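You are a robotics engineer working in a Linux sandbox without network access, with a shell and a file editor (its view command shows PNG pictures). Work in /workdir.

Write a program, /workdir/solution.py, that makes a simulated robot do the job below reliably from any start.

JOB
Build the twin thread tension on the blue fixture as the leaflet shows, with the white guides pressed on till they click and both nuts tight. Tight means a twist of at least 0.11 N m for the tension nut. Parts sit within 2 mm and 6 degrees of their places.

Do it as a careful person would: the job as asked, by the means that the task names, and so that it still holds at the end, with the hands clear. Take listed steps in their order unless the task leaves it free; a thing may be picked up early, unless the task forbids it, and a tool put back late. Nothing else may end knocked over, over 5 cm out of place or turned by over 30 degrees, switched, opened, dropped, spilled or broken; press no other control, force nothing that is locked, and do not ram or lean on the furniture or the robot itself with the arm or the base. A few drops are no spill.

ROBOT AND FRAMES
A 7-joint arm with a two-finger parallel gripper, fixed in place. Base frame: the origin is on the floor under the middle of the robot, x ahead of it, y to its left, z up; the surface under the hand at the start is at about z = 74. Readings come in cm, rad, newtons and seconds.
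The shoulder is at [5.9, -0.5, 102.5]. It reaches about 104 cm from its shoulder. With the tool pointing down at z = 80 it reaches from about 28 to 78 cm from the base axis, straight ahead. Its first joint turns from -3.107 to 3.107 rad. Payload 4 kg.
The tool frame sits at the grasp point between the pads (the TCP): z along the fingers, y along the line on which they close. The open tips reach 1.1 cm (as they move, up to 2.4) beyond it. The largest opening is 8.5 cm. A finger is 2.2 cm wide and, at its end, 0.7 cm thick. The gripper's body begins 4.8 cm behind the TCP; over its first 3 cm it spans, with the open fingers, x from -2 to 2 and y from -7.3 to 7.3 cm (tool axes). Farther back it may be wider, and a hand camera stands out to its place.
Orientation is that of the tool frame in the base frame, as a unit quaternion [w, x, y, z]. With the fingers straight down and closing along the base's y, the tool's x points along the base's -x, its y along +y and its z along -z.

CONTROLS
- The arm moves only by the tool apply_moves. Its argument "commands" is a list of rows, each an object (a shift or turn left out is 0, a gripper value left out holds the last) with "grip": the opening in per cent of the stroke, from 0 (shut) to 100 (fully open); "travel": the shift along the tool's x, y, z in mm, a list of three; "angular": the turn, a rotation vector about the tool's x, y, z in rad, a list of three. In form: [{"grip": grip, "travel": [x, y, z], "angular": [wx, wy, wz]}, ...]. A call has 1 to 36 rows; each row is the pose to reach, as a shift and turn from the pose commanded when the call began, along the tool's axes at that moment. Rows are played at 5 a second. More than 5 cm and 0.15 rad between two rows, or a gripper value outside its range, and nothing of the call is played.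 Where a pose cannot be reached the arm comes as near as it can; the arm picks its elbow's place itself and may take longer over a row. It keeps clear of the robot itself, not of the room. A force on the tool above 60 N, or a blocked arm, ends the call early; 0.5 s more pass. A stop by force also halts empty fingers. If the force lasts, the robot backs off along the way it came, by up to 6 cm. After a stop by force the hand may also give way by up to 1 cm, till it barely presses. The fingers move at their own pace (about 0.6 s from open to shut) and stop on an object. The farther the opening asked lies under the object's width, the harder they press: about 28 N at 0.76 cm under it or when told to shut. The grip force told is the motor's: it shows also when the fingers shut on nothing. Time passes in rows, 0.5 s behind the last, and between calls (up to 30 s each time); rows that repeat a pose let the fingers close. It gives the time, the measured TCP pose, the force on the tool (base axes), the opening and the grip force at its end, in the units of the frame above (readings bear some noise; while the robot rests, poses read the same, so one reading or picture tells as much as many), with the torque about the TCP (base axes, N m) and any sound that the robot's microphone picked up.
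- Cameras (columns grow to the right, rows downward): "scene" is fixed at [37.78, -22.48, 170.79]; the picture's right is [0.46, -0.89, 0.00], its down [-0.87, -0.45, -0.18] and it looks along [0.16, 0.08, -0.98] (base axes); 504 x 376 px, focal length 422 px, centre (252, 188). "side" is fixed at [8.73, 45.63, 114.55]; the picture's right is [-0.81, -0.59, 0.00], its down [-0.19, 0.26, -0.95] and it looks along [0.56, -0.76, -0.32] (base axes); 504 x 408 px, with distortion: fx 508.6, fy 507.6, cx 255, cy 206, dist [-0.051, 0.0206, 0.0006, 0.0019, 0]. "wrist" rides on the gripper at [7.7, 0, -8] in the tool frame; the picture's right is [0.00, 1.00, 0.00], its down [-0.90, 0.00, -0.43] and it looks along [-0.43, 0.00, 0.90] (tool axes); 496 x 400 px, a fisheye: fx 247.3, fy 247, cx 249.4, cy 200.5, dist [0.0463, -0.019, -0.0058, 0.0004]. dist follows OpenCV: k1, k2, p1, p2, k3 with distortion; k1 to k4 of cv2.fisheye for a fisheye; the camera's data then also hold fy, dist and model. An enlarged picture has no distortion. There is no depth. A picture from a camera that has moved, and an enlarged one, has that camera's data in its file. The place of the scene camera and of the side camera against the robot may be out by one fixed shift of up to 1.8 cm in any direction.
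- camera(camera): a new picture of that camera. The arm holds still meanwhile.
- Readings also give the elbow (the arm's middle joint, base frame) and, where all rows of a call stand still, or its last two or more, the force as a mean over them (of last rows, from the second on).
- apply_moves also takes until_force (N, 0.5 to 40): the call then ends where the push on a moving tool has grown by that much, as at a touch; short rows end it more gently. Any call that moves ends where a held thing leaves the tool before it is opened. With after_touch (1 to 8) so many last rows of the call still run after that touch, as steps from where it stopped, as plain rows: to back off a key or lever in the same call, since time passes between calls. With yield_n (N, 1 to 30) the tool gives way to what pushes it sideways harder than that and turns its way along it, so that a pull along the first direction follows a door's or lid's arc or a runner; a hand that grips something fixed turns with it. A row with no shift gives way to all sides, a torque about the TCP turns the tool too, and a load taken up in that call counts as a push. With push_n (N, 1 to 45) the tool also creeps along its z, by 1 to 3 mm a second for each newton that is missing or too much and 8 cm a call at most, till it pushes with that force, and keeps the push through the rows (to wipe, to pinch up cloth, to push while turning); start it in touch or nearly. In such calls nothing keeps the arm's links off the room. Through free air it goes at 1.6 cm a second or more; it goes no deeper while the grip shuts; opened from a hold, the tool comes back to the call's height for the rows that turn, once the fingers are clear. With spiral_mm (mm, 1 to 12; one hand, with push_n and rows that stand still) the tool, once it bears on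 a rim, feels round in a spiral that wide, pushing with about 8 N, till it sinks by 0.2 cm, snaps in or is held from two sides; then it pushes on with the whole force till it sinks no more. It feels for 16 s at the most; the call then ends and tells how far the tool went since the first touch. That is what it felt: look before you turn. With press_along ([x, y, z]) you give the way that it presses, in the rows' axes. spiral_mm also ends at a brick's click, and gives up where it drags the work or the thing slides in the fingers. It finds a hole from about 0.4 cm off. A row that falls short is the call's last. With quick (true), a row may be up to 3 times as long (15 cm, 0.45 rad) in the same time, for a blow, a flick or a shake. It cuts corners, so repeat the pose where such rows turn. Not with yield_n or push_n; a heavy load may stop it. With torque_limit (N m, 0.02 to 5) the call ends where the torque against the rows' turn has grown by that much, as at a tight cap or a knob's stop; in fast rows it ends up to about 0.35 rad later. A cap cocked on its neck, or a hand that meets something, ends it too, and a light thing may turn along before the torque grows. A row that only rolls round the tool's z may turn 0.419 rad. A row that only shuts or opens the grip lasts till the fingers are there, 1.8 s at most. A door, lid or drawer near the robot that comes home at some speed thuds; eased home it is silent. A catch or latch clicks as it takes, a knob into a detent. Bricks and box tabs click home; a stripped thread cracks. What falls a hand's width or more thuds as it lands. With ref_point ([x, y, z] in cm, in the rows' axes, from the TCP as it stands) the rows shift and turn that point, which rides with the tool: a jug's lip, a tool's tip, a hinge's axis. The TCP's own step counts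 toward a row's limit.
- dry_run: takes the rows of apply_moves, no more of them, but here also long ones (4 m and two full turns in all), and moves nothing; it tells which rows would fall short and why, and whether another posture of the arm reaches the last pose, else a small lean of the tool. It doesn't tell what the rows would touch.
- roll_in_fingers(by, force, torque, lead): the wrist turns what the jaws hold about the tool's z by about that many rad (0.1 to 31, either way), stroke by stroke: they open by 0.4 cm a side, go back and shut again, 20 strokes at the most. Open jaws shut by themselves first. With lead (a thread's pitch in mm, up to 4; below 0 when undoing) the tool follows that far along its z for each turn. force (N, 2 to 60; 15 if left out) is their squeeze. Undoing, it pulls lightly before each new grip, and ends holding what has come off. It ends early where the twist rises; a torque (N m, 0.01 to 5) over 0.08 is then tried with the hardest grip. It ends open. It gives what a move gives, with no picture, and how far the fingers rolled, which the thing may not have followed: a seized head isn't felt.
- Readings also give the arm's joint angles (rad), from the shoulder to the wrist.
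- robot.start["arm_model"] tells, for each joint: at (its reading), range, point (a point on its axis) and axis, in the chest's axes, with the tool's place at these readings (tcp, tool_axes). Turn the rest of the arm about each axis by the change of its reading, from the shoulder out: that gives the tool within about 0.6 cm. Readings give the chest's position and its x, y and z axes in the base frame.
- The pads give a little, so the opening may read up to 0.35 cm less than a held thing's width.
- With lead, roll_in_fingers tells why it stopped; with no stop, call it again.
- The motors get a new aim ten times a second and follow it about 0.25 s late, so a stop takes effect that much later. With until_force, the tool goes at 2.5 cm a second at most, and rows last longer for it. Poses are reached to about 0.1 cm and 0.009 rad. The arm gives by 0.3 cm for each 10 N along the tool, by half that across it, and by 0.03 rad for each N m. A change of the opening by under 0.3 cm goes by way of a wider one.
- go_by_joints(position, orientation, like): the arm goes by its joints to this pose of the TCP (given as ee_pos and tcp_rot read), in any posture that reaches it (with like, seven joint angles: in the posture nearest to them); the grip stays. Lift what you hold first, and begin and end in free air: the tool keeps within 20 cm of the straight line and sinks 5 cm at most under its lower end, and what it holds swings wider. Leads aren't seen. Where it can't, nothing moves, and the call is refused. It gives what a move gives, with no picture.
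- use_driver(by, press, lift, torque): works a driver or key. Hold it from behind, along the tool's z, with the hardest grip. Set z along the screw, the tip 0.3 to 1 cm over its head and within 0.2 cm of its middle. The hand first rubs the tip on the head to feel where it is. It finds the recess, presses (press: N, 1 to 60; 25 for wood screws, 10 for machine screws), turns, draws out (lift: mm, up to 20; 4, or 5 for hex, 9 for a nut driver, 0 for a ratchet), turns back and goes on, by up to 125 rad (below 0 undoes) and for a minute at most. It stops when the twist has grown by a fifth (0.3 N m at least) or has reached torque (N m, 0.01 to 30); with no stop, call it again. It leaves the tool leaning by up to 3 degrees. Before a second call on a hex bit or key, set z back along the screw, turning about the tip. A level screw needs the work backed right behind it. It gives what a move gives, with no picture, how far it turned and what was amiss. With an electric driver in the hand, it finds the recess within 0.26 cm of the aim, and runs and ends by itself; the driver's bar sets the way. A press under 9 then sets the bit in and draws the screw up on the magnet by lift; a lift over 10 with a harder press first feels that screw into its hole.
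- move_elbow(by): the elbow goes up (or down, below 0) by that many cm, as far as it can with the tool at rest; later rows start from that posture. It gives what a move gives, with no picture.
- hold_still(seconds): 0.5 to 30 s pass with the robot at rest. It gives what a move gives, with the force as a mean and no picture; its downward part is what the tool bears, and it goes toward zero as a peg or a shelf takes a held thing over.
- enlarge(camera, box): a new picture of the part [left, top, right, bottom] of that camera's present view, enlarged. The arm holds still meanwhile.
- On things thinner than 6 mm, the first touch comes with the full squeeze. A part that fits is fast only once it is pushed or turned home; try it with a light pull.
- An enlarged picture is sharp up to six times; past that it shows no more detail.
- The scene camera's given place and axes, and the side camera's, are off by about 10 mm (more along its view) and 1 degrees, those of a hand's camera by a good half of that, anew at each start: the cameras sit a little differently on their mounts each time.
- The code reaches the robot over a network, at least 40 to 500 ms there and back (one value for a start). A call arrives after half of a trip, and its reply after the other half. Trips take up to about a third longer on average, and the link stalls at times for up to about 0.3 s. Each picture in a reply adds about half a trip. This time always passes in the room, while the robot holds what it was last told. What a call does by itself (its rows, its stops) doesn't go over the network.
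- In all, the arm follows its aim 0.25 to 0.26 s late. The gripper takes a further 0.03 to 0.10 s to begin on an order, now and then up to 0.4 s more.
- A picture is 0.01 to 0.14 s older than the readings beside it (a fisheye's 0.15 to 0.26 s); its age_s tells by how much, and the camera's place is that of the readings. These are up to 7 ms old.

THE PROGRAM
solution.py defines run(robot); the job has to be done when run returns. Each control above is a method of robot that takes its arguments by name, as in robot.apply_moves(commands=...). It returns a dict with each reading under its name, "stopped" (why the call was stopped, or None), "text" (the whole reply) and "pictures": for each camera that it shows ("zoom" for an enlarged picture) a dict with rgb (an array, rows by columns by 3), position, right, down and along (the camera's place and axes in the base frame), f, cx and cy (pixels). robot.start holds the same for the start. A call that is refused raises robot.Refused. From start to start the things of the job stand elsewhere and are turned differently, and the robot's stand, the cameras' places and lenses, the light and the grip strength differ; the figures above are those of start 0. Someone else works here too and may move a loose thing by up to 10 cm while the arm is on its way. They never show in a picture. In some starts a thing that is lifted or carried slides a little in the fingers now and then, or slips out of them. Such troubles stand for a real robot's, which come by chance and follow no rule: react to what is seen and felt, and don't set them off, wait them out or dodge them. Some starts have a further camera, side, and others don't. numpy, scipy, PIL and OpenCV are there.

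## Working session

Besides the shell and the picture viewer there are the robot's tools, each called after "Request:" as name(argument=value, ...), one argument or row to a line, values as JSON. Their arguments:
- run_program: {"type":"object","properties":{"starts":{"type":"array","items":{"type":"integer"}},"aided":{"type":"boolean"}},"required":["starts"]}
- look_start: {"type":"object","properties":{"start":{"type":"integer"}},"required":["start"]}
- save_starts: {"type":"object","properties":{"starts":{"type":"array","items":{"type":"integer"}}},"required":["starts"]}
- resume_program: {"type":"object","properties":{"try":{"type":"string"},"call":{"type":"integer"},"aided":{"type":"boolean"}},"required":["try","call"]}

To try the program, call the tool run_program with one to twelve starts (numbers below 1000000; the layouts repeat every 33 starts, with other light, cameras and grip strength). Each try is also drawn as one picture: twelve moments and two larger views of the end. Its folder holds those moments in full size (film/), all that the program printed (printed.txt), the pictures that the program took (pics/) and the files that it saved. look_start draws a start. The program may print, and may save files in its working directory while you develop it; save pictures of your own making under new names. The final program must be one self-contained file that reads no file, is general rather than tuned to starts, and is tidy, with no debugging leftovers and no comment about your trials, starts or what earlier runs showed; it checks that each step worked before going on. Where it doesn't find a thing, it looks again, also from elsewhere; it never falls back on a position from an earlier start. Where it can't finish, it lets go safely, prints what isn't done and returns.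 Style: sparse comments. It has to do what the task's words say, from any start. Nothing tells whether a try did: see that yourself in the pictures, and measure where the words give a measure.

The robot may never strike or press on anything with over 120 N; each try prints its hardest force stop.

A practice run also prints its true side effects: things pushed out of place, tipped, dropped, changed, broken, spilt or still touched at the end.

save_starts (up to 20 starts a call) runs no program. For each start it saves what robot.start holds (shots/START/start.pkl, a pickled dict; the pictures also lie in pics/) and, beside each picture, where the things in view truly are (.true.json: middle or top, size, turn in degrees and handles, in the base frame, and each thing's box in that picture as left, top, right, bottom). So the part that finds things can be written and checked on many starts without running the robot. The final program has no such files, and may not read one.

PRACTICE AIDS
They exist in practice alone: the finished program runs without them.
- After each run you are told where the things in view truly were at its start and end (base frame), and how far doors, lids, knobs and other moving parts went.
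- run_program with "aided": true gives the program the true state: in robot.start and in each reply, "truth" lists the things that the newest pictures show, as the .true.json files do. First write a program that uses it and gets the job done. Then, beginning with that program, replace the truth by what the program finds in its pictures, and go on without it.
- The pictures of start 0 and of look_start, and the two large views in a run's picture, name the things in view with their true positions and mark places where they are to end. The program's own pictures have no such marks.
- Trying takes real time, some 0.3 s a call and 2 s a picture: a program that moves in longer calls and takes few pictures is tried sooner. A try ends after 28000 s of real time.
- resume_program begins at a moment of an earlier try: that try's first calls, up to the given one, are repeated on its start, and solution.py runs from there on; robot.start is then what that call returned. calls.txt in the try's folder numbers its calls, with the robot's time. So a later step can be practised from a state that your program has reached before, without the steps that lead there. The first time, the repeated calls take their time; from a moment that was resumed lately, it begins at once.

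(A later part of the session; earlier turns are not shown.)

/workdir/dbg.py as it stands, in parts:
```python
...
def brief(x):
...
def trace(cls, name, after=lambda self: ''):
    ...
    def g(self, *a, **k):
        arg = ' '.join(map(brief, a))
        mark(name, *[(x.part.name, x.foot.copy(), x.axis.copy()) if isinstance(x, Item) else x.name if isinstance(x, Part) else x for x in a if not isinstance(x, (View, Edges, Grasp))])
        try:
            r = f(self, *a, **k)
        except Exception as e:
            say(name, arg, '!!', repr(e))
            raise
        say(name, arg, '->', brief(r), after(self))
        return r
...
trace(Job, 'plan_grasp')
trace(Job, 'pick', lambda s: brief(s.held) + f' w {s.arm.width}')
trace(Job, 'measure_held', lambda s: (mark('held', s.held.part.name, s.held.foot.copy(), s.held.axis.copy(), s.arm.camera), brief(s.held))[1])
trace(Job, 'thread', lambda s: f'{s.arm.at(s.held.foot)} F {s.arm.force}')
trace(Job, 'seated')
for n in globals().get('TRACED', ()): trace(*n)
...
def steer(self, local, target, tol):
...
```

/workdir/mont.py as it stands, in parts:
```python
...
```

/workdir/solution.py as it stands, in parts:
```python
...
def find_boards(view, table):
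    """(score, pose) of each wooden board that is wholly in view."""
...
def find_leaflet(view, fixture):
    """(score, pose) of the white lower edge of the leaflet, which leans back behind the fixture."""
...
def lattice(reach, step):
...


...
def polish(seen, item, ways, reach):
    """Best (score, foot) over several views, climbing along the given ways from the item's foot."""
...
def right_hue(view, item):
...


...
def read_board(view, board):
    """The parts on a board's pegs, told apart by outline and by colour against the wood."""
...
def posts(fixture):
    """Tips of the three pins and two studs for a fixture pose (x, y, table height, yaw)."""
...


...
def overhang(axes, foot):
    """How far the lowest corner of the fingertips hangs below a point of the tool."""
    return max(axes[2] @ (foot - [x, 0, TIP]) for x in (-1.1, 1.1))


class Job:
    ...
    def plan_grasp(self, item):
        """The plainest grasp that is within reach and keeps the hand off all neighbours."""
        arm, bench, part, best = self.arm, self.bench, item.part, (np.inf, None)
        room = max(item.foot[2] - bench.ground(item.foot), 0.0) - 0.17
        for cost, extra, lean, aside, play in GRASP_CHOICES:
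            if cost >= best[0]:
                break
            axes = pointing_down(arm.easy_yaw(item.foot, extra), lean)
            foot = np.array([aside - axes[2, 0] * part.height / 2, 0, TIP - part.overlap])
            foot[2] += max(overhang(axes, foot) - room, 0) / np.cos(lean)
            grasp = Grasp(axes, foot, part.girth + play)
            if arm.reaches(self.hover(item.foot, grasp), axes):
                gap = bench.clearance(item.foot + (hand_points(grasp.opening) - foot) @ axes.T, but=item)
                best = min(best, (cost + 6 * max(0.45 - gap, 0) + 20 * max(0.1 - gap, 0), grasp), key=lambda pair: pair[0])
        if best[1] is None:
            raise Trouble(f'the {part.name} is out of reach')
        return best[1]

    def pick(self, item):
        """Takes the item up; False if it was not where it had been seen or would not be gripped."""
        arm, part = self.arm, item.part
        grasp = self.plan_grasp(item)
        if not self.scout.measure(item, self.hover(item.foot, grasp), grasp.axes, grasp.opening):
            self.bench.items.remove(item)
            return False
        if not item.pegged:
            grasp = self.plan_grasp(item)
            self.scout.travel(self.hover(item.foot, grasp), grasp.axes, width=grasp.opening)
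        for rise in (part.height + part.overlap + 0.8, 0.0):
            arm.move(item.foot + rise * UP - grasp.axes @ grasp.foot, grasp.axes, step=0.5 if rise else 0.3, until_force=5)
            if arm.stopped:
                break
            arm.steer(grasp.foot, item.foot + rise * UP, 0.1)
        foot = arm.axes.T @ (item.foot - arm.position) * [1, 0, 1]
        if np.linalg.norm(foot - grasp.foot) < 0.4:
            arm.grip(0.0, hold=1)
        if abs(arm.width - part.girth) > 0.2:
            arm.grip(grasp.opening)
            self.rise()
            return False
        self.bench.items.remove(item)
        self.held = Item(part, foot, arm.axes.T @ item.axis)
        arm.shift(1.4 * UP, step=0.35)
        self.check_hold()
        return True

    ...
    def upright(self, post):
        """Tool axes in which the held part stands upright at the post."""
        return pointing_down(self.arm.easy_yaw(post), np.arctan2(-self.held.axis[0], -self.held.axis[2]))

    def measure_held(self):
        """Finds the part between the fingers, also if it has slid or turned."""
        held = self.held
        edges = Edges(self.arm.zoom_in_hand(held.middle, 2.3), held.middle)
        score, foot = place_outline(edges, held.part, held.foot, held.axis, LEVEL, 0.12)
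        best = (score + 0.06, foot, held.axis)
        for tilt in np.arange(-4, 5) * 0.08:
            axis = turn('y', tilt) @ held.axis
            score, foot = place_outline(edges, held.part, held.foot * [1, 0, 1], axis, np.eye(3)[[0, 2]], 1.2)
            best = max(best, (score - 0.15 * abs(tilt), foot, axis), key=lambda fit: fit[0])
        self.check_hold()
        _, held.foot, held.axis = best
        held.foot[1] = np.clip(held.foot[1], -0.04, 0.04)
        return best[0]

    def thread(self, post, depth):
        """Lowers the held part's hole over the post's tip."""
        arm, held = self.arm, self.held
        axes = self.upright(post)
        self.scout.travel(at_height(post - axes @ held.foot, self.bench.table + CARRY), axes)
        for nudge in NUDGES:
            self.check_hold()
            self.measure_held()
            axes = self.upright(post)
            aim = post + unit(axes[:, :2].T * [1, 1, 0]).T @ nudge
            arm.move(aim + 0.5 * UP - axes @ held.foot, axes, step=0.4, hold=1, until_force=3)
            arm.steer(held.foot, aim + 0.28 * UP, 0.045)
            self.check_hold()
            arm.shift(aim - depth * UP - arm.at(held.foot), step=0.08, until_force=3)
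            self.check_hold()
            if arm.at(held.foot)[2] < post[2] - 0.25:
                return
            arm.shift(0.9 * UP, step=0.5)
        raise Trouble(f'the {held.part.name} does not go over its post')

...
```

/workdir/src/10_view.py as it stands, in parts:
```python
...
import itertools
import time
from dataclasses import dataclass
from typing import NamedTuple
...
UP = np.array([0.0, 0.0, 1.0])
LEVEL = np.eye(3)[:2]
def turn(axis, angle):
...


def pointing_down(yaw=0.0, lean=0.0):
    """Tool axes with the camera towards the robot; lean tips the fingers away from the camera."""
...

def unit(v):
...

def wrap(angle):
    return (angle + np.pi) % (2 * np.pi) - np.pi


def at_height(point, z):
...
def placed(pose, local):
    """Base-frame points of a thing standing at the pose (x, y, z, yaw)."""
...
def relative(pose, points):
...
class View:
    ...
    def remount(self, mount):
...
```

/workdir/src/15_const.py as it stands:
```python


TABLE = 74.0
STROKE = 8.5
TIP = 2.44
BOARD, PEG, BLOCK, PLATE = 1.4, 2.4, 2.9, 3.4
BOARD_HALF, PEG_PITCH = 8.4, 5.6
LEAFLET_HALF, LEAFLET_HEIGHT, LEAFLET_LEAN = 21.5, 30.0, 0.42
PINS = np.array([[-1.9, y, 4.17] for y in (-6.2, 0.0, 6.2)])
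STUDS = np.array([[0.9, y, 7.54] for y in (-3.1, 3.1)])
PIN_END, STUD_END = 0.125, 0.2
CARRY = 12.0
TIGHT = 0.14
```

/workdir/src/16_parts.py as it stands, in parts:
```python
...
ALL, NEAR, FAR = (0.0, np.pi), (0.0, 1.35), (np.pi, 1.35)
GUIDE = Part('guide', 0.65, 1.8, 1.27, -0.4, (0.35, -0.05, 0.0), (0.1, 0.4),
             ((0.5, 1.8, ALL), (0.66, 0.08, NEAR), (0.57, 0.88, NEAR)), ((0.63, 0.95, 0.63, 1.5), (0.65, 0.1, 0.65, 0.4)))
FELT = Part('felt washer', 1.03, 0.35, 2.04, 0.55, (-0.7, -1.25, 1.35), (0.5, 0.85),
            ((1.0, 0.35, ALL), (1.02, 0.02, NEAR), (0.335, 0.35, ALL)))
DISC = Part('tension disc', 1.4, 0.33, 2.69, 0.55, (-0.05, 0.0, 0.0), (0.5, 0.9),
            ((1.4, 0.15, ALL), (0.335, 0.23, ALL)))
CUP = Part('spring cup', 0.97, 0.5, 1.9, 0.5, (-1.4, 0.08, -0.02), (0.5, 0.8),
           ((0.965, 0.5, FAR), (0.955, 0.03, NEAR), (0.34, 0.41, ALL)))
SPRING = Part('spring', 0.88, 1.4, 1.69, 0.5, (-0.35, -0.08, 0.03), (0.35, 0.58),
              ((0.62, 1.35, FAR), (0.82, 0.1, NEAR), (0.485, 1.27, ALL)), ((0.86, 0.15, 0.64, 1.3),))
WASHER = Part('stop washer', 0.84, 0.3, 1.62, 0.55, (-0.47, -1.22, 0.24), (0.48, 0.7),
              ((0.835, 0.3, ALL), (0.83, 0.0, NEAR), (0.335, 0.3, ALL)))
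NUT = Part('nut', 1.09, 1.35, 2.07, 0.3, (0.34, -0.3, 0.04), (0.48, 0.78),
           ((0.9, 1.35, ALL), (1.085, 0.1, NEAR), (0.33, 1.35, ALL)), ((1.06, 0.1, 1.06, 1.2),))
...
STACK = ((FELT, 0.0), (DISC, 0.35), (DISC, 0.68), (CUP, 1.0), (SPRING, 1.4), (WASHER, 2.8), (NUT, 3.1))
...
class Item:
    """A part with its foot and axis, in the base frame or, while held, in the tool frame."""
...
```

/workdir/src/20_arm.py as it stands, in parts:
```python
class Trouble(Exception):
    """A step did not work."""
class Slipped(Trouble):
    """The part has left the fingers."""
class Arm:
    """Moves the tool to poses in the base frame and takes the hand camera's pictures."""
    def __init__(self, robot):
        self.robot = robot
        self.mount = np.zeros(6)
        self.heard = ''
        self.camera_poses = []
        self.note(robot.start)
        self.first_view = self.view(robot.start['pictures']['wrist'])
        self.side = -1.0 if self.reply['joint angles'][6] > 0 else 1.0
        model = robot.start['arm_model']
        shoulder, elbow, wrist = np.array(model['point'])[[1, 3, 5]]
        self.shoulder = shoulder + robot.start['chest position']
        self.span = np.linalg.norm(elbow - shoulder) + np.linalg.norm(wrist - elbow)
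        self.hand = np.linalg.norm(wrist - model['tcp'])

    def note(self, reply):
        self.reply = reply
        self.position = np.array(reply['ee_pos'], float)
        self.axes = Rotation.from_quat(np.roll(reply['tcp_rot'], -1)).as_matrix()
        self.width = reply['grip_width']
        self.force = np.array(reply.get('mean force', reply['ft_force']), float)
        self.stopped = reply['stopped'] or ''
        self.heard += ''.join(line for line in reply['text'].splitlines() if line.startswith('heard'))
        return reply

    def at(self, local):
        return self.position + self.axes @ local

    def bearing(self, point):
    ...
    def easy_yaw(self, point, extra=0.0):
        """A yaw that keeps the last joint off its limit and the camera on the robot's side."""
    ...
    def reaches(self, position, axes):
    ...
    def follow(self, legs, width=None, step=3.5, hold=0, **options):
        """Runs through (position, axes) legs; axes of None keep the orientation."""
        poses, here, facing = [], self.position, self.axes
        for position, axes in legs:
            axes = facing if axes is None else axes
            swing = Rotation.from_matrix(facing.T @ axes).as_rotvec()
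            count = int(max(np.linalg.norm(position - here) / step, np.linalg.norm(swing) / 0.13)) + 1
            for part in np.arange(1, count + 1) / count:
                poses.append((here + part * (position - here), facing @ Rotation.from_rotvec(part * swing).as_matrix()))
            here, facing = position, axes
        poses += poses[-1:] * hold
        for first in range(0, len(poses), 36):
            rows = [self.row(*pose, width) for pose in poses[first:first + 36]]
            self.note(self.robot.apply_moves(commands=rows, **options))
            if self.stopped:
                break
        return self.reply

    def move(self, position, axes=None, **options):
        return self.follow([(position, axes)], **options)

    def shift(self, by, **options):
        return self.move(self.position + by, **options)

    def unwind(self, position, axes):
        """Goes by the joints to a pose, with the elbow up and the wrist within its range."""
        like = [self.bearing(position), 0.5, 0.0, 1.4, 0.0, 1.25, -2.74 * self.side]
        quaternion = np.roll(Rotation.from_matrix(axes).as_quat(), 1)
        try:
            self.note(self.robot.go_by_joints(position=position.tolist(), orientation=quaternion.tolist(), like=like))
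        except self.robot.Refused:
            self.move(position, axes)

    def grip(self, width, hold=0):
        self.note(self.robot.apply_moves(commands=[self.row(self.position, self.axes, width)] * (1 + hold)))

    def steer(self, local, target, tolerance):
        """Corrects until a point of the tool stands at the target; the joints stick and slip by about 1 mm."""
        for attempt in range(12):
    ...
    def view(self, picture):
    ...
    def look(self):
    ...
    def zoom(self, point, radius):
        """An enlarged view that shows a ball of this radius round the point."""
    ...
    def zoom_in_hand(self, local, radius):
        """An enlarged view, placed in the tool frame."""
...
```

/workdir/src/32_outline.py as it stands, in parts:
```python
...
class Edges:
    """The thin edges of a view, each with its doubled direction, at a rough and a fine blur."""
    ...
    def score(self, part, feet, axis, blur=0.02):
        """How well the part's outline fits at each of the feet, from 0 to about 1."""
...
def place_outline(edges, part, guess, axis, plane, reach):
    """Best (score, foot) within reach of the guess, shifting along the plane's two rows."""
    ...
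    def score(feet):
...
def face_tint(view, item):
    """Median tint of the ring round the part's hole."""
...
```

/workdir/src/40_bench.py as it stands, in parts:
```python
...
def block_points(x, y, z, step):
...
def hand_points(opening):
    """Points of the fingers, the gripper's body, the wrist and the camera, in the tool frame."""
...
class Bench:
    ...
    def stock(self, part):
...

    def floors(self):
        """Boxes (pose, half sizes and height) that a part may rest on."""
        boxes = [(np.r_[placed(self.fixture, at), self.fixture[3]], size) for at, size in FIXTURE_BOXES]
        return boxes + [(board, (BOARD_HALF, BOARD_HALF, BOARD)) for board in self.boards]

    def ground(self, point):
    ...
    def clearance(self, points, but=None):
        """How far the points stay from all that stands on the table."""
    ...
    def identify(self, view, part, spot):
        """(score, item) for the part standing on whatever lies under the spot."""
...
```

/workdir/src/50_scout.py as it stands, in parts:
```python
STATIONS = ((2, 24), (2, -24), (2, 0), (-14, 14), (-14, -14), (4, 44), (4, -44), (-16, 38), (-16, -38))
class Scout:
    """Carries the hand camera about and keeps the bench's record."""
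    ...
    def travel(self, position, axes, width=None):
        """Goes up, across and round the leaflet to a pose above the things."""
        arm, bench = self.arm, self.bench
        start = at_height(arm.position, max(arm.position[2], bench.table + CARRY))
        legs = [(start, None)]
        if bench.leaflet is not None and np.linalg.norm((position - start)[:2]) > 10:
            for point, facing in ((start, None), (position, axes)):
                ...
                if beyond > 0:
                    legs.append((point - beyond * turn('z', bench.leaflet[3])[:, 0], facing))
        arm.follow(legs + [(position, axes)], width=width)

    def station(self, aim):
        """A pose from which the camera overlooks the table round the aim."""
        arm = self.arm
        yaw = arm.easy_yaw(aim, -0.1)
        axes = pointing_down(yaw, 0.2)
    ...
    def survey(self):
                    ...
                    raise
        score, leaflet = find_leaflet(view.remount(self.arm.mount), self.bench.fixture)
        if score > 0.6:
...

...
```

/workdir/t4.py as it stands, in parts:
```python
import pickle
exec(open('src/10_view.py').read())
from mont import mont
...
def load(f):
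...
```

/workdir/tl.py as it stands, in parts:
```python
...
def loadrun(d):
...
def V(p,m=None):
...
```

View /workdir/tmp/m.png

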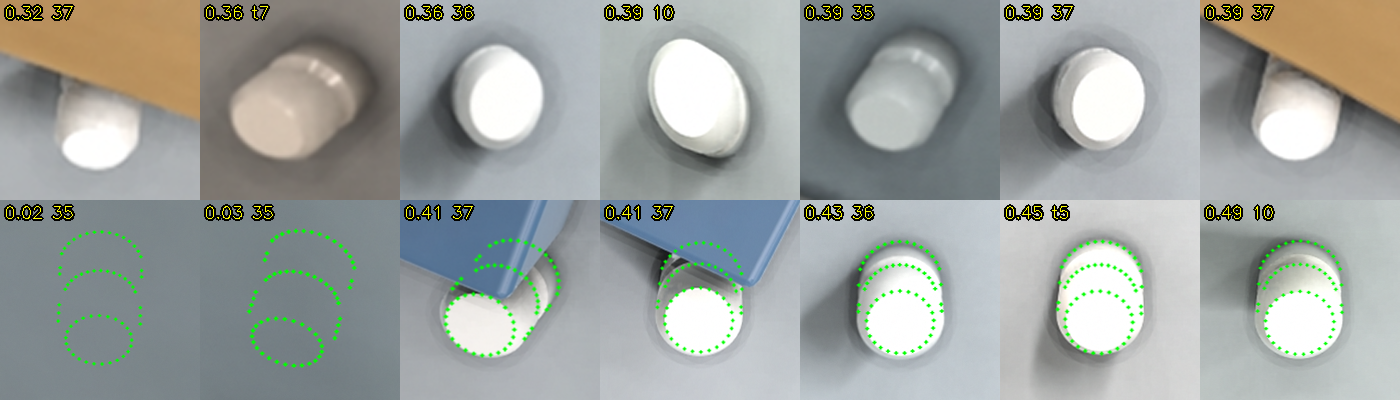

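```bash
cd /workdir && cat > t22.py <<'E'
from tl import *
data=pickle.load(open('tmp/guides.pkl','rb'))
S=[]
for kind,d,p,m,spot,G in data:
    g=min(G,key=lambda g:np.linalg.norm((g-spot)[:2]))
    if np.linalg.norm((g-spot)[:2])>1.6 or kind=='id' and len(S)%2: 
        continue
    v=V(p,m); e=Edges(v,spot); sc,f=place_outline(e,GUIDE,g,UP,LEVEL,.3)
    if sc>.3:
        e.fields={0.02:e.fields[0.02]}; e.view.rgb=np.broadcast_to(0,e.view.rgb.shape); S.append((e,f,kind))
print(len(S))
def ring(r,h,side): 
    P=GUIDE._replace(rings=((r,h,side),),flanks=())
    return np.mean([e.score(P,f[None],UP)[0] for e,f,k in S])
for side,name in ((FAR,'far'),(NEAR,'near')):
    print(name)
    for h in (0,.1,.2,.45,.55,.65,.75,.85,.95,1.05,1.4,1.5,1.6,1.7,1.8):
        print(h,np.round([ring(r,h,side) for r in (.46,.5,.54,.58,.62,.66)],2))
E
python3 t22.py
```

```text
109
far
0 [-0.03 -0.03 -0.03 -0.03 -0.03 -0.  ]
0.1 [-0.02 -0.02 -0.03 -0.03 -0.03 -0.01]
0.2 [-0.02 -0.03 -0.03 -0.03 -0.04 -0.  ]
0.45 [-0.03 -0.03 -0.03 -0.03 -0.02  0.01]
0.55 [-0.04 -0.04 -0.03 -0.02 -0.01  0.01]
0.65 [-0.03 -0.02 -0.02 -0.01  0.    0.02]
0.75 [-0.02 -0.02 -0.01  0.    0.01  0.03]
0.85 [-0.02 -0.01  0.    0.01  0.02  0.04]
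0.95 [-0.01 -0.    0.01  0.03  0.03  0.05]
1.05 [-0.01 -0.    0.02  0.04  0.05  0.07]
1.4 [0.   0.02 0.1  0.15 0.21 0.36]
1.5 [0.   0.03 0.18 0.27 0.3  0.68]
1.6 [0.   0.09 0.35 0.36 0.71 0.54]
1.7 [0.02 0.32 0.59 0.63 0.48 0.34]
1.8 [0.32 0.78 0.45 0.45 0.36 0.34]
near
0 [0.26 0.24 0.23 0.44 0.75 0.53]
0.1 [0.28 0.28 0.23 0.24 0.52 0.66]
0.2 [0.38 0.31 0.31 0.22 0.28 0.58]
0.45 [0.28 0.33 0.34 0.47 0.43 0.34]
0.55 [0.33 0.31 0.36 0.29 0.46 0.6 ]
0.65 [0.39 0.39 0.35 0.38 0.26 0.47]
0.75 [0.35 0.38 0.46 0.39 0.35 0.35]
0.85 [0.3  0.34 0.4  0.46 0.43 0.38]
0.95 [0.25 0.3  0.33 0.39 0.42 0.49]
1.05 [0.25 0.25 0.29 0.35 0.35 0.46]
1.4 [0.22 0.23 0.23 0.22 0.23 0.33]
1.5 [0.26 0.21 0.22 0.21 0.2  0.32]
1.6 [0.34 0.23 0.21 0.21 0.17 0.28]
1.7 [0.41 0.33 0.18 0.21 0.17 0.23]
1.8 [0.09 0.53 0.26 0.15 0.18 0.23]
```

```bash
cd /workdir && cat > t23.py <<'E'
from tl import *
P={p.name:p for p in (GUIDE,FELT,DISC,CUP,SPRING,WASHER,NUT)}
res={}
def seat_score(e,part,seat):
    feet=seat+np.array([[0,y,z] for y in np.arange(-.06,.061,.015) for z in np.arange(-.2,.141,.02)])
    s=e.score(part,feet,UP); f=feet[s.argmax()]
    return s.max(),f[2]-seat[2],np.abs(face_tint(e.view,Item(part,f,UP))-part.tint)[1:].max()
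for d in sorted(glob.glob('runs/01[12]_*')):
    L=loadrun(d); cur=None
    for name,a,r in L[1:]:
        if name=='mark':
            if a[0]=='mount': mount=a[1]
            if a[0]=='calibrate': pass
            cur=a if a[0]=='seated' else None
        elif r.get('pictures') and cur:
            part,seat=P[cur[1]],cur[2]; e=Edges(V(list(r['pictures'].values())[0],mount),seat)
            rise=seat[2]-77.42
            k=-1 if part is GUIDE else int(np.argmin([abs(rise-r_) for _,r_ in STACK]))
            res.setdefault((k,part.name,'there'),[]).append(seat_score(e,part,seat))
            if 0<=k<6: res.setdefault((k+1,STACK[k+1][0].name,'absent'),[]).append(seat_score(e,STACK[k+1][0],seat+(STACK[k+1][1]-STACK[k][1])*UP))
for k in sorted(res):
    a=np.array(res[k]); print(k,'score',np.percentile(a[:,0],[0,5,50,100]).round(2),'dz',np.percentile(a[:,1],[0,50,100]).round(2),'hue',np.percentile(a[:,2],[0,50,100]).round(2))
E
python3 t23.py
```

```text
(-1, 'guide', 'there') score [0.49 0.51 0.67 0.77] dz [-0.12 -0.06  0.02] hue [0.01 0.04 0.12]
(0, 'felt washer', 'there') score [0.4  0.45 0.49 0.54] dz [-0.2  -0.1   0.02] hue [0.01 0.06 0.17]
(1, 'tension disc', 'absent') score [0.16 0.16 0.19 0.23] dz [-0.2  -0.16  0.02] hue [1.24 1.32 1.4 ]
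(1, 'tension disc', 'there') score [0.58 0.64 0.69 0.74] dz [-0.2  -0.02  0.08] hue [0.   0.03 0.12]
(2, 'tension disc', 'absent') score [0.39 0.41 0.45 0.61] dz [-0.2 -0.2  0. ] hue [0.   0.03 0.12]
(2, 'tension disc', 'there') score [0.63 0.65 0.69 0.74] dz [-0.16 -0.06  0.04] hue [0.   0.03 0.12]
(3, 'spring cup', 'absent') score [0.07 0.09 0.13 0.24] dz [-0.2   0.02  0.14] hue [0.03 0.08 0.2 ]
(3, 'spring cup', 'there') score [0.5  0.51 0.55 0.61] dz [-0.2  -0.09  0.  ] hue [0.01 0.04 0.16]
(4, 'spring', 'absent') score [0.18 0.19 0.25 0.31] dz [-0.2  -0.18  0.14] hue [0.01 0.1  0.27]
(4, 'spring', 'there') score [0.17 0.52 0.58 0.63] dz [-0.2  -0.04  0.14] hue [0.01 0.1  0.22]
(5, 'stop washer', 'absent') score [0.25 0.26 0.31 0.61] dz [-0.2   0.04  0.14] hue [1.12 1.24 1.36]
(5, 'stop washer', 'there') score [0.57 0.57 0.68 0.79] dz [-0.2  -0.06  0.04] hue [0.01 0.04 0.16]
(6, 'nut', 'absent') score [0.05 0.06 0.11 0.18] dz [-0.2  -0.2  -0.02] hue [0.22 0.32 0.46]
(6, 'nut', 'there') score [0.67 0.71 0.76 0.81] dz [-0.14 -0.07 -0.02] hue [0.01 0.04 0.16]
```

```bash
cd /workdir && cp -r src tmp/src_v1 && python3 - <<'E'
import re
def sub(f,a,b,n=1):
    s=open(f).read(); assert s.count(a)>=1,(f,a); assert n==0 or s.count(a)==n,(f,a,s.count(a)); open(f,'w').write(s.replace(a,b))
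sub('src/10_view.py','import time\n','')
sub('src/10_view.py','''def wrap(angle):
    return (angle + np.pi) % (2 * np.pi) - np.pi
''','''def angle_between(axes, others):
    return Rotation.from_matrix(axes.T @ others).magnitude()
''')
sub('src/15_const.py','TIGHT = 0.14\n','SNUG, TIGHT = 0.14, 0.16\n')
sub('src/16_parts.py','''((0.5, 1.8, ALL), (0.66, 0.08, NEAR), (0.57, 0.88, NEAR)), ((0.63, 0.95, 0.63, 1.5), (0.65, 0.1, 0.65, 0.4)))''',
'''((0.5, 1.8, ALL), (0.635, 1.57, FAR), (0.635, 0.03, NEAR), (0.57, 0.88, NEAR)),
             ((0.63, 0.95, 0.63, 1.5), (0.65, 0.1, 0.65, 0.4)))''')
sub('src/16_parts.py','''((0.62, 1.35, FAR), (0.82, 0.1, NEAR), (0.485, 1.27, ALL)), ((0.86, 0.15, 0.64, 1.3),))''',
'''((0.62, 1.27, FAR), (0.82, 0.02, NEAR), (0.485, 1.19, ALL)), ((0.86, 0.07, 0.64, 1.22),))''')
f='src/20_arm.py'
sub(f,"        self.heard = ''\n","        self.heard = ''\n        self.held = None\n")
sub(f,"""        self.force = np.array(reply.get('mean force', reply['ft_force']), float)
""","")
sub(f,"""startswith('heard'))
        return reply
""","""startswith('heard'))
        if self.held and self.width < self.held.part.girth - 0.3:
            name, self.held = self.held.part.name, None
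            raise Slipped(f'the {name} slipped out of the fingers')
""")
sub(f,"""                break
        return self.reply

    def move(self, position, axes=None, **options):
        return self.follow([(position, axes)], **options)

    def shift(self, by, **options):
        return self.move(self.position + by, **options)
""","""                break

    def move(self, position, axes=None, **options):
        self.follow([(position, axes)], **options)

    def shift(self, by, **options):
        self.move(self.position + by, **options)

    def arrived(self, position, axes):
        return np.linalg.norm(position - self.position) < 1.5 and angle_between(axes, self.axes) < 0.08

    def feel(self, reach):
        \"\"\"Feels round for a hole and presses down lightly.\"\"\"
        self.note(self.robot.apply_moves(commands=[{}] * 3, push_n=5, spiral_mm=10 * reach, press_along=(-self.axes[2]).tolist()))

    def screw(self, by, torque):
        \"\"\"Turns the nut between the fingers; True once it resists with the torque.\"\"\"
        self.note(self.robot.roll_in_fingers(by=by, torque=torque, lead=1.0))
        return 'rose to the torque' in self.stopped
""")
f='src/40_bench.py'
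sub(f,"""    def floors(self):""","""    def note_board(self, board, items):
        \"\"\"Records a board in place of an earlier sighting of it.\"\"\"
        def apart(pose, point):
            return abs(relative(pose, point)[:2]).max() > BOARD_HALF
        for old in [old for old in self.boards if np.linalg.norm((old - board)[:2]) < 14]:
            self.boards = [other for other in self.boards if other is not old]
            self.items = [item for item in self.items if apart(old, item.foot) or not item.pegged]
            if np.linalg.norm((old - board)[:2]) > 1:
                self.pegs = [peg for peg in self.pegs if apart(old, peg)]
        self.boards.append(board)
        self.pegs += [item.foot for item in items]
        self.items += items

    def floors(self):""")
f='src/50_scout.py'
sub(f,"""        arm.follow(legs + [(position, axes)], width=width)
""","""        arm.follow(legs + [(position, axes)], width=width)
        if not arm.arrived(position, axes):
            arm.shift(8 * UP - 5 * turn('z', arm.bearing(arm.position))[:, 0])
            arm.unwind(position + 8 * UP - 5 * turn('z', arm.bearing(position))[:, 0], axes)
            arm.move(position, axes, width=width)
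""")
s=open(f).read()
s=s[:s.index("        score, leaflet = find_leaflet(view.remount")]+'''        self.note_leaflet(view.remount(self.arm.mount))
        for aim in self.aims():
            self.scan(aim, GUIDE, len(PINS))
            if len(self.bench.boards) >= 2:
                break

    def aims(self):
        return placed(self.bench.fixture, np.pad(STATIONS, ((0, 0), (0, 1))))

    def note_leaflet(self, view):
        if self.bench.leaflet is None:
            score, leaflet = find_leaflet(view, self.bench.fixture)
            self.bench.leaflet = leaflet if score > 0.6 else None

    def scan(self, aim, part, count):
        """Notes the boards near the aim with their parts, and loose parts of a kind until so many are known."""
        arm, bench = self.arm, self.bench
        self.travel(*self.station(aim), width=STROKE)
        view = arm.look()
        self.note_leaflet(view)
        for _, board in find_boards(view, bench.table):
            known = any(np.linalg.norm((board - old)[:2]) < 1 for old in bench.boards)
            if np.linalg.norm((board[:3] - aim)[:2]) < 20 and not (known and part is GUIDE):
                bench.note_board(board, read_board(arm.zoom(placed(board, [0, 0, PEG]), 11.5), board))
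        for spot in bench.spots(view, part)[:count + 2]:
            if len(bench.stock(part)) >= count:
                break
            score, item = bench.identify(arm.zoom(spot, 3.0), part, spot)
            if score > 0.32 and all(np.linalg.norm(item.middle - old.middle) > 1.1 for old in bench.items + bench.fitted):
                bench.items.append(item)

    def search(self, part, near):
        """Looks round, starting near a point, until one more part of this kind is known."""
        count = len(self.bench.stock(part)) + 1
        for aim in [near] + sorted(self.aims(), key=lambda aim: np.linalg.norm(aim - near)):
            if len(self.bench.stock(part)) < count:
                self.scan(aim, part, count)

    def find(self, part, near):
        """The nearest part of this kind that is still to be fitted."""
        if not self.bench.stock(part):
            self.search(part, near)
        if not self.bench.stock(part):
            raise Trouble(f'no {part.name} is in sight')
        return min(self.bench.stock(part), key=lambda item: np.linalg.norm((item.foot - near)[:2]))

    def measure(self, item, hover, axes, width):
        """Pins the item down from close by; False if it is not there."""
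        arm, bench, stands = self.arm, self.bench, [hover]
        if not item.pegged:
            for aside in ([2, 7, 0], [2, -7, 0], [8, 0, 0], [5, 0, -4]):
                stand = hover + turn('z', np.arctan2(-axes[0, 1], axes[1, 1])) @ (np.array(aside) * [-1, 1, -1])
                if arm.reaches(stand, axes) and bench.clearance(stand + hand_points(width) @ axes.T) > 0.5:
                    stands.insert(0, stand)
                    break
        seen = []
        for stand in stands:
            self.travel(stand, axes, width=width if item.pegged else 5.0)
            seen.append(Edges(arm.zoom(item.middle, 2.8), item.middle))
        score, foot = place_outline(seen[-1], item.part, item.foot, item.axis, LEVEL, 0.6 if item.pegged else 1.5)
        found = Item(item.part, foot, item.axis)
        if len(seen) > 1:
            ray = unit(found.middle - seen[-1].view.position)
            score, found.foot = polish(seen, found, [ray, *LEVEL], (1.8, 0.06, 0.06))
            hovering = found.foot[2] - bench.ground(found.foot)
            if abs(hovering) < 0.5:
                found.foot -= ray * hovering / ray[2]
        if score < 0.32 or not right_hue(seen[-1].view, found):
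            return False
        item.foot = found.foot
        return True

    def on_post(self, part, post, seat):
        """The part as it is seen on its post, at the seat or hanging above it, or None."""
        self.travel(at_height(post, self.bench.table + CARRY), pointing_down(self.arm.easy_yaw(post)), width=4.0)
        edges = Edges(self.arm.zoom((seat + post + part.height * UP) / 2, 2.8), seat)
        for low, high, least in ((-0.24, 0.16, 0.35), (0.16, post[2] - seat[2], 0.42)):
            feet = seat + np.array([[0, y, z] for y in np.arange(-4, 5) * 0.015 for z in np.arange(low, high, 0.02)])
            scores = edges.score(part, feet, UP)
            item = Item(part, feet[scores.argmax()], UP, pegged=True)
            if scores.max() > least and right_hue(edges.view, item):
                return item
        return None
'''
open(f,'w').write(s)
E
cat > src/60_job.py <<'E'


class Grasp(NamedTuple):
    axes: np.ndarray
    foot: np.ndarray  # where the part's foot is to lie in the tool frame
    opening: float


GRASP_CHOICES = sorted((0.3 * abs(extra) + 0.5 * (extra < -0.2) + 1.5 * lean + 0.8 * abs(aside) + 1.5 * (1 - play), extra, lean, aside, play)
                       for extra in np.arange(-3, 16) * 0.15 for lean in (0.0, 0.12, 0.24, 0.36, 0.48, 0.6)
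                       for aside in (0.0, -0.45, 0.45) for play in (1.0, 0.55))
NUDGES = np.array([(0, 0), (0, 0), (1, 0), (-1, 0), (0, 0), (2, 0), (-2, 0), (0, 1), (0, -1)]) * 0.1


def overhang(axes, foot):
    """How far the lowest corner of the fingertips hangs below a point of the tool."""
    return max(axes[2] @ (foot - [x, 0, TIP]) for x in (-1.1, 1.1))


class Job:
    def __init__(self, robot):
        self.arm = Arm(robot)
        self.scout = Scout(self.arm)
        self.steps = [(GUIDE, pin, 0.0) for pin in range(3)] + [(part, stud, rise) for part, rise in STACK for stud in (3, 4)]

    @property
    def bench(self):
        return self.scout.bench

    def hover(self, foot, grasp):
        return at_height(foot - grasp.axes @ grasp.foot, self.bench.table + CARRY)

    def rise(self):
        arm = self.arm
        arm.move(at_height(arm.position, max(arm.position[2], self.bench.table + CARRY)), step=1.5)

    def plan_grasp(self, item, failed):
        """The plainest grasp that is within reach, keeps the hand off all neighbours and is unlike the failed ones."""
        arm, bench, part, best = self.arm, self.bench, item.part, (np.inf, None)
        room = max(item.foot[2] - bench.ground(item.foot), 0.0) - 0.17
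        for cost, extra, lean, aside, play in GRASP_CHOICES:
            if cost >= best[0]:
                break
            axes = pointing_down(arm.easy_yaw(item.foot, extra), lean)
            foot = np.array([aside - axes[2, 0] * part.height / 2, 0, TIP - part.overlap])
            foot[2] += max(overhang(axes, foot) - room, 0) / np.cos(lean)
            grasp = Grasp(axes, foot, part.girth + play)
            if arm.reaches(self.hover(item.foot, grasp), axes):
                gap = bench.clearance(item.foot + (hand_points(grasp.opening) - foot) @ axes.T, but=item)
                cost += 6 * max(0.45 - gap, 0) + 20 * max(0.1 - gap, 0)
                cost += 0.5 * sum(angle_between(axes, old.axes) < 0.2 for old in failed)
                if cost < best[0]:
                    best = cost, grasp
        if best[1] is None:
            raise Trouble(f'the {part.name} is out of reach')
        return best[1]

    def pick(self, item, failed):
        """Takes the item up; False if it was not where it had been seen or would not be gripped."""
        arm, part = self.arm, item.part
        grasp = self.plan_grasp(item, failed)
        if not self.scout.measure(item, self.hover(item.foot, grasp), grasp.axes, grasp.opening):
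            self.bench.items.remove(item)
            return False
        if not item.pegged:
            grasp = self.plan_grasp(item, failed)
            self.scout.travel(self.hover(item.foot, grasp), grasp.axes, width=grasp.opening)
        for rise in (part.height + part.overlap + 0.8, 0.0):
            arm.move(item.foot + rise * UP - grasp.axes @ grasp.foot, grasp.axes, step=0.5 if rise else 0.3, until_force=5)
            if arm.stopped:
                break
            arm.steer(grasp.foot, item.foot + rise * UP, 0.1)
        foot = arm.axes.T @ (item.foot - arm.position) * [1, 0, 1]
        if np.linalg.norm(foot - grasp.foot) < 0.4:
            arm.grip(0.0, hold=1)
        if abs(arm.width - part.girth) > 0.2:
            failed.append(grasp)
            arm.grip(grasp.opening)
            self.rise()
            return False
        self.bench.items.remove(item)
        arm.held = Item(part, foot, arm.axes.T @ item.axis)
        arm.shift(1.4 * UP, step=0.35)
        return True

    def let_go(self):
        arm = self.arm
        arm.held = None
        arm.grip(min(arm.width + 0.7, STROKE))

    def put_down(self):
        """Lays whatever the fingers hold on a free spot of the table."""
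        arm, bench = self.arm, self.bench
        arm.held = None
        spots = placed(bench.fixture, np.pad(lattice(8, 4) - [14, 0], ((0, 0), (0, 1))))
        spot = max(spots, key=lambda spot: min(bench.clearance(spot + block_points((-1, 1), (-3, 3), (0.1, 0.2), 1)), 5))
        self.scout.travel(spot + CARRY * UP, pointing_down(arm.easy_yaw(spot)))
        arm.move(spot + TIP * UP, step=0.4, until_force=3)
        self.let_go()
        self.rise()

    def upright(self, post):
        """Tool axes in which the held part stands upright at the post."""
        axis = self.arm.held.axis
        return pointing_down(self.arm.easy_yaw(post), np.arctan2(-axis[0], -axis[2]))

    def measure_held(self):
        """Finds the part between the fingers, also if it has slid or turned."""
        held = self.arm.held
        edges = Edges(self.arm.zoom_in_hand(held.middle, 2.3), held.middle)
        score, foot = place_outline(edges, held.part, held.foot, held.axis, LEVEL, 0.12)
        best = (score + 0.06, foot, held.axis)
        for tilt in np.arange(-4, 5) * 0.08:
            axis = turn('y', tilt) @ held.axis
            score, foot = place_outline(edges, held.part, held.foot * [1, 0, 1], axis, np.eye(3)[[0, 2]], 1.2)
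            best = max(best, (score - 0.15 * abs(tilt), foot, axis), key=lambda fit: fit[0])
        _, held.foot, held.axis = best
        held.foot[1] = np.clip(held.foot[1], -0.04, 0.04)
        return best[0]

    def thread(self, post, depth):
        """Lowers the held part over the post until its foot is about so far below the tip."""
        arm, held = self.arm, self.arm.held
        axes = self.upright(post)
        self.scout.travel(at_height(post - axes @ held.foot, self.bench.table + CARRY), axes)
        for nudge in NUDGES:
            self.measure_held()
            axes = self.upright(post)
            aim = post + nudge @ unit(axes[:, :2].T * [1, 1, 0])
            arm.move(aim + 0.5 * UP - axes @ held.foot, axes, step=0.4, hold=1, until_force=3)
            arm.steer(held.foot, aim + 0.28 * UP, 0.05)
            arm.shift(aim - min(depth, 0.6) * UP - arm.at(held.foot), step=0.08, until_force=3)
            if depth > 0.6 and not arm.stopped:
                arm.shift(aim - depth * UP - arm.at(held.foot), step=0.25, until_force=5)
            if arm.stopped:
                arm.feel(min(0.35 * held.part.radius, 0.4))
            off = arm.at(held.foot) - post
            if np.linalg.norm(off[:2]) < 0.35 and off[2] < -0.6 * depth:
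                return
            arm.shift((0.9 - min(off[2], 0)) * UP, step=0.5)
        raise Trouble(f'the {held.part.name} does not go over its post')

    def press_guide(self, pin, seat):
        arm = self.arm
        arm.heard = ''
        for _ in range(3):
            self.thread(pin, 0.45)
            for force in (8, 14):
                if 'snap' not in arm.heard:
                    arm.shift(seat - 0.35 * UP - arm.at(arm.held.foot), step=0.08, until_force=force)
            if 'snap' in arm.heard:
                break
        self.let_go()
        return 'snap' in arm.heard

    def slide_on(self, stud, seat):
        self.thread(stud, max(stud[2] - seat[2] - overhang(self.upright(stud), self.arm.held.foot) - 0.2, 1.0))
        self.let_go()
        return True

    def screw_on(self, stud, seat):
        arm, nut = self.arm, self.arm.held
        self.thread(stud, 0.5)
        foot, local = at_height(stud, arm.at(nut.foot)[2]), np.array([0, 0, TIP - NUT.overlap])
        axes = pointing_down(arm.easy_yaw(stud))
        if np.linalg.norm(nut.foot - local) > 0.15 or abs(nut.axis[0]) > 0.03:
            self.let_go()
            arm.move(foot - axes @ local, axes, step=0.3, hold=1)
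            arm.steer(local, foot, 0.05)
        arm.held = None
        snug = any(arm.screw(31, SNUG) for _ in range(5))
        if snug:
            arm.screw(0.5, TIGHT)
        arm.shift(12 * UP, step=1.5)
        arm.unwind(arm.position, axes)
        return snug

    def fit(self, part, post, rise):
        """Brings a part to its seat on the post, and takes it up again if it is not seen sitting there."""
        arm, bench, scout = self.arm, self.bench, self.scout
        seat = at_height(post, bench.table + PLATE + rise)
        fasten = {GUIDE: self.press_guide, NUT: self.screw_on}.get(part, self.slide_on)
        near, failed = post, []
        for _ in range(10):
            item = scout.find(part, near)
            near = item.foot
            try:
                if not self.pick(item, failed):
                    continue
                fast = fasten(post, seat)
            except Slipped:
                fast = part not in (GUIDE, NUT)
                if arm.width > 0.15:
                    self.put_down()
            near = arm.position
            self.rise()
            item = scout.on_post(part, post, seat)
            if item is None:
                scout.search(part, near)
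            elif fast and item.foot[2] < seat[2] + 0.17:
                bench.fitted.append(item)
                return
            else:
                bench.items.append(item)
                near = post
        raise Trouble(f'no {part.name} could be brought to its seat')

    def build(self):
        self.scout.survey()
        while self.steps:
            part, post, rise = self.steps[0]
            self.fit(part, self.bench.posts[post], rise)
            self.steps.pop(0)

    def withdraw(self):
        if self.arm.held:
            self.put_down()
        self.arm.move(at_height(self.arm.position, max(self.arm.position[2], TABLE + 2 * CARRY)), step=1.5)


def run(robot):
    job = Job(robot)
    try:
        job.build()
        print('The twin thread tension is built: the guides have clicked and both nuts are tight.')
    except (Trouble, robot.Refused) as trouble:
        print(f'Not done, as {trouble}. Still to be fitted:', ', '.join(part.name for part, _, _ in job.steps))
    job.withdraw()
E
python3 - <<'E'
s=open('/workdir/dbg.py').read()
s=s.replace("brief(s.held)","brief(s.arm.held)").replace("s.held.","s.arm.held.").replace(" F {s.arm.force}","").replace("trace(Job, 'seated')","trace(Scout, 'on_post'); trace(Scout, 'search'); trace(Job, 'put_down'); trace(Arm, 'unwind')\ntrace(Arm, 'feel', lambda s: f'{s.at(s.held.foot)}')")
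s=s.replace("arg = ' '.join(map(brief, a))","arg = ' '.join(map(brief, a))")
s=s.replace("for x in a if not isinstance(x, (View, Edges, Grasp))","for x in a if not isinstance(x, (View, Edges, Grasp, list))")
s=s.replace("l[:170]","l[:200].replace('the force on the tool changed by as much as was asked','FORCE').split('; the commanded')[0]")
open('/workdir/dbg.py','w').write(s)
E
cat > summ.py <<'E'
import sys,re,glob
for d in sys.argv[1:]:
    L=open(d+'/notes.txt').read().splitlines()
    tries=0; out=[]; prev=None; msgs=[]; feel=''; nuts=[]; tot=0; unw=0
    for l in L:
        b=l[12:]
        if b.startswith('measure_held'):
            tries+=1
            m=re.search(r'-> ([\d.]+) <[a-z ]+\[([^\]]*)\]',b)
            if m:
                f=[float(x) for x in m.group(2).split()]
                if prev and (abs(f[0]-prev[0])>.25 or abs(f[2]-prev[2])>.25 or float(m.group(1))<.6): msgs.append(f'HELD {l[:140]} was {prev}')
                prev=f
        if b.startswith('pick'):
            m=re.search(r'True <[a-z ]+\[([^\]]*)\]',b)
            prev=[float(x) for x in m.group(1).split()] if m else None
        if b.startswith('feel'): feel='f'
        if b.startswith('unwind'): unw+=1
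        if b.startswith('thread'): out.append(f'{tries}{feel}'); tries=0; feel=''
        m=re.search(r'rolled: ([\d.]+)',b)
        if m: nuts.append(m.group(1)[:4]+('!' if 'rose' in b else ''))
        if '!!' in b or '-> False' in b or ('-> None' in b and b.startswith('on_post')) or 'Traceback' in b or b.startswith(('search','put_down')): msgs.append(l[:200])
        if b.startswith('    ') and not b.startswith('      '):
            t=re.sub(r'^.*? w [\d.]+ ','',b)
            t=re.sub(r'heard: snap|stopped in row \d+: FORCE|the tool went since the first touch: \[[^\]]*\]|stopped in row \d+: it sank and bears again, or is held from two sides|fingers rolled: [\d.]+|strokes: \d+|stopped: the twist at the wrist rose to the torque asked for','',t).strip()
            if t: msgs.append(l[:260])
    print('==',d,L[-1][:11],' '.join(out),'| nuts',' '.join(nuts),'| unwinds',unw)
    for m in msgs[:14]: print('  ',m)
    if len(msgs)>14: print('   ...',len(msgs))
E
./build.sh dbg.py; python3 -m pyflakes solution.py 2>/dev/null | head
```

```text
(no output)
```

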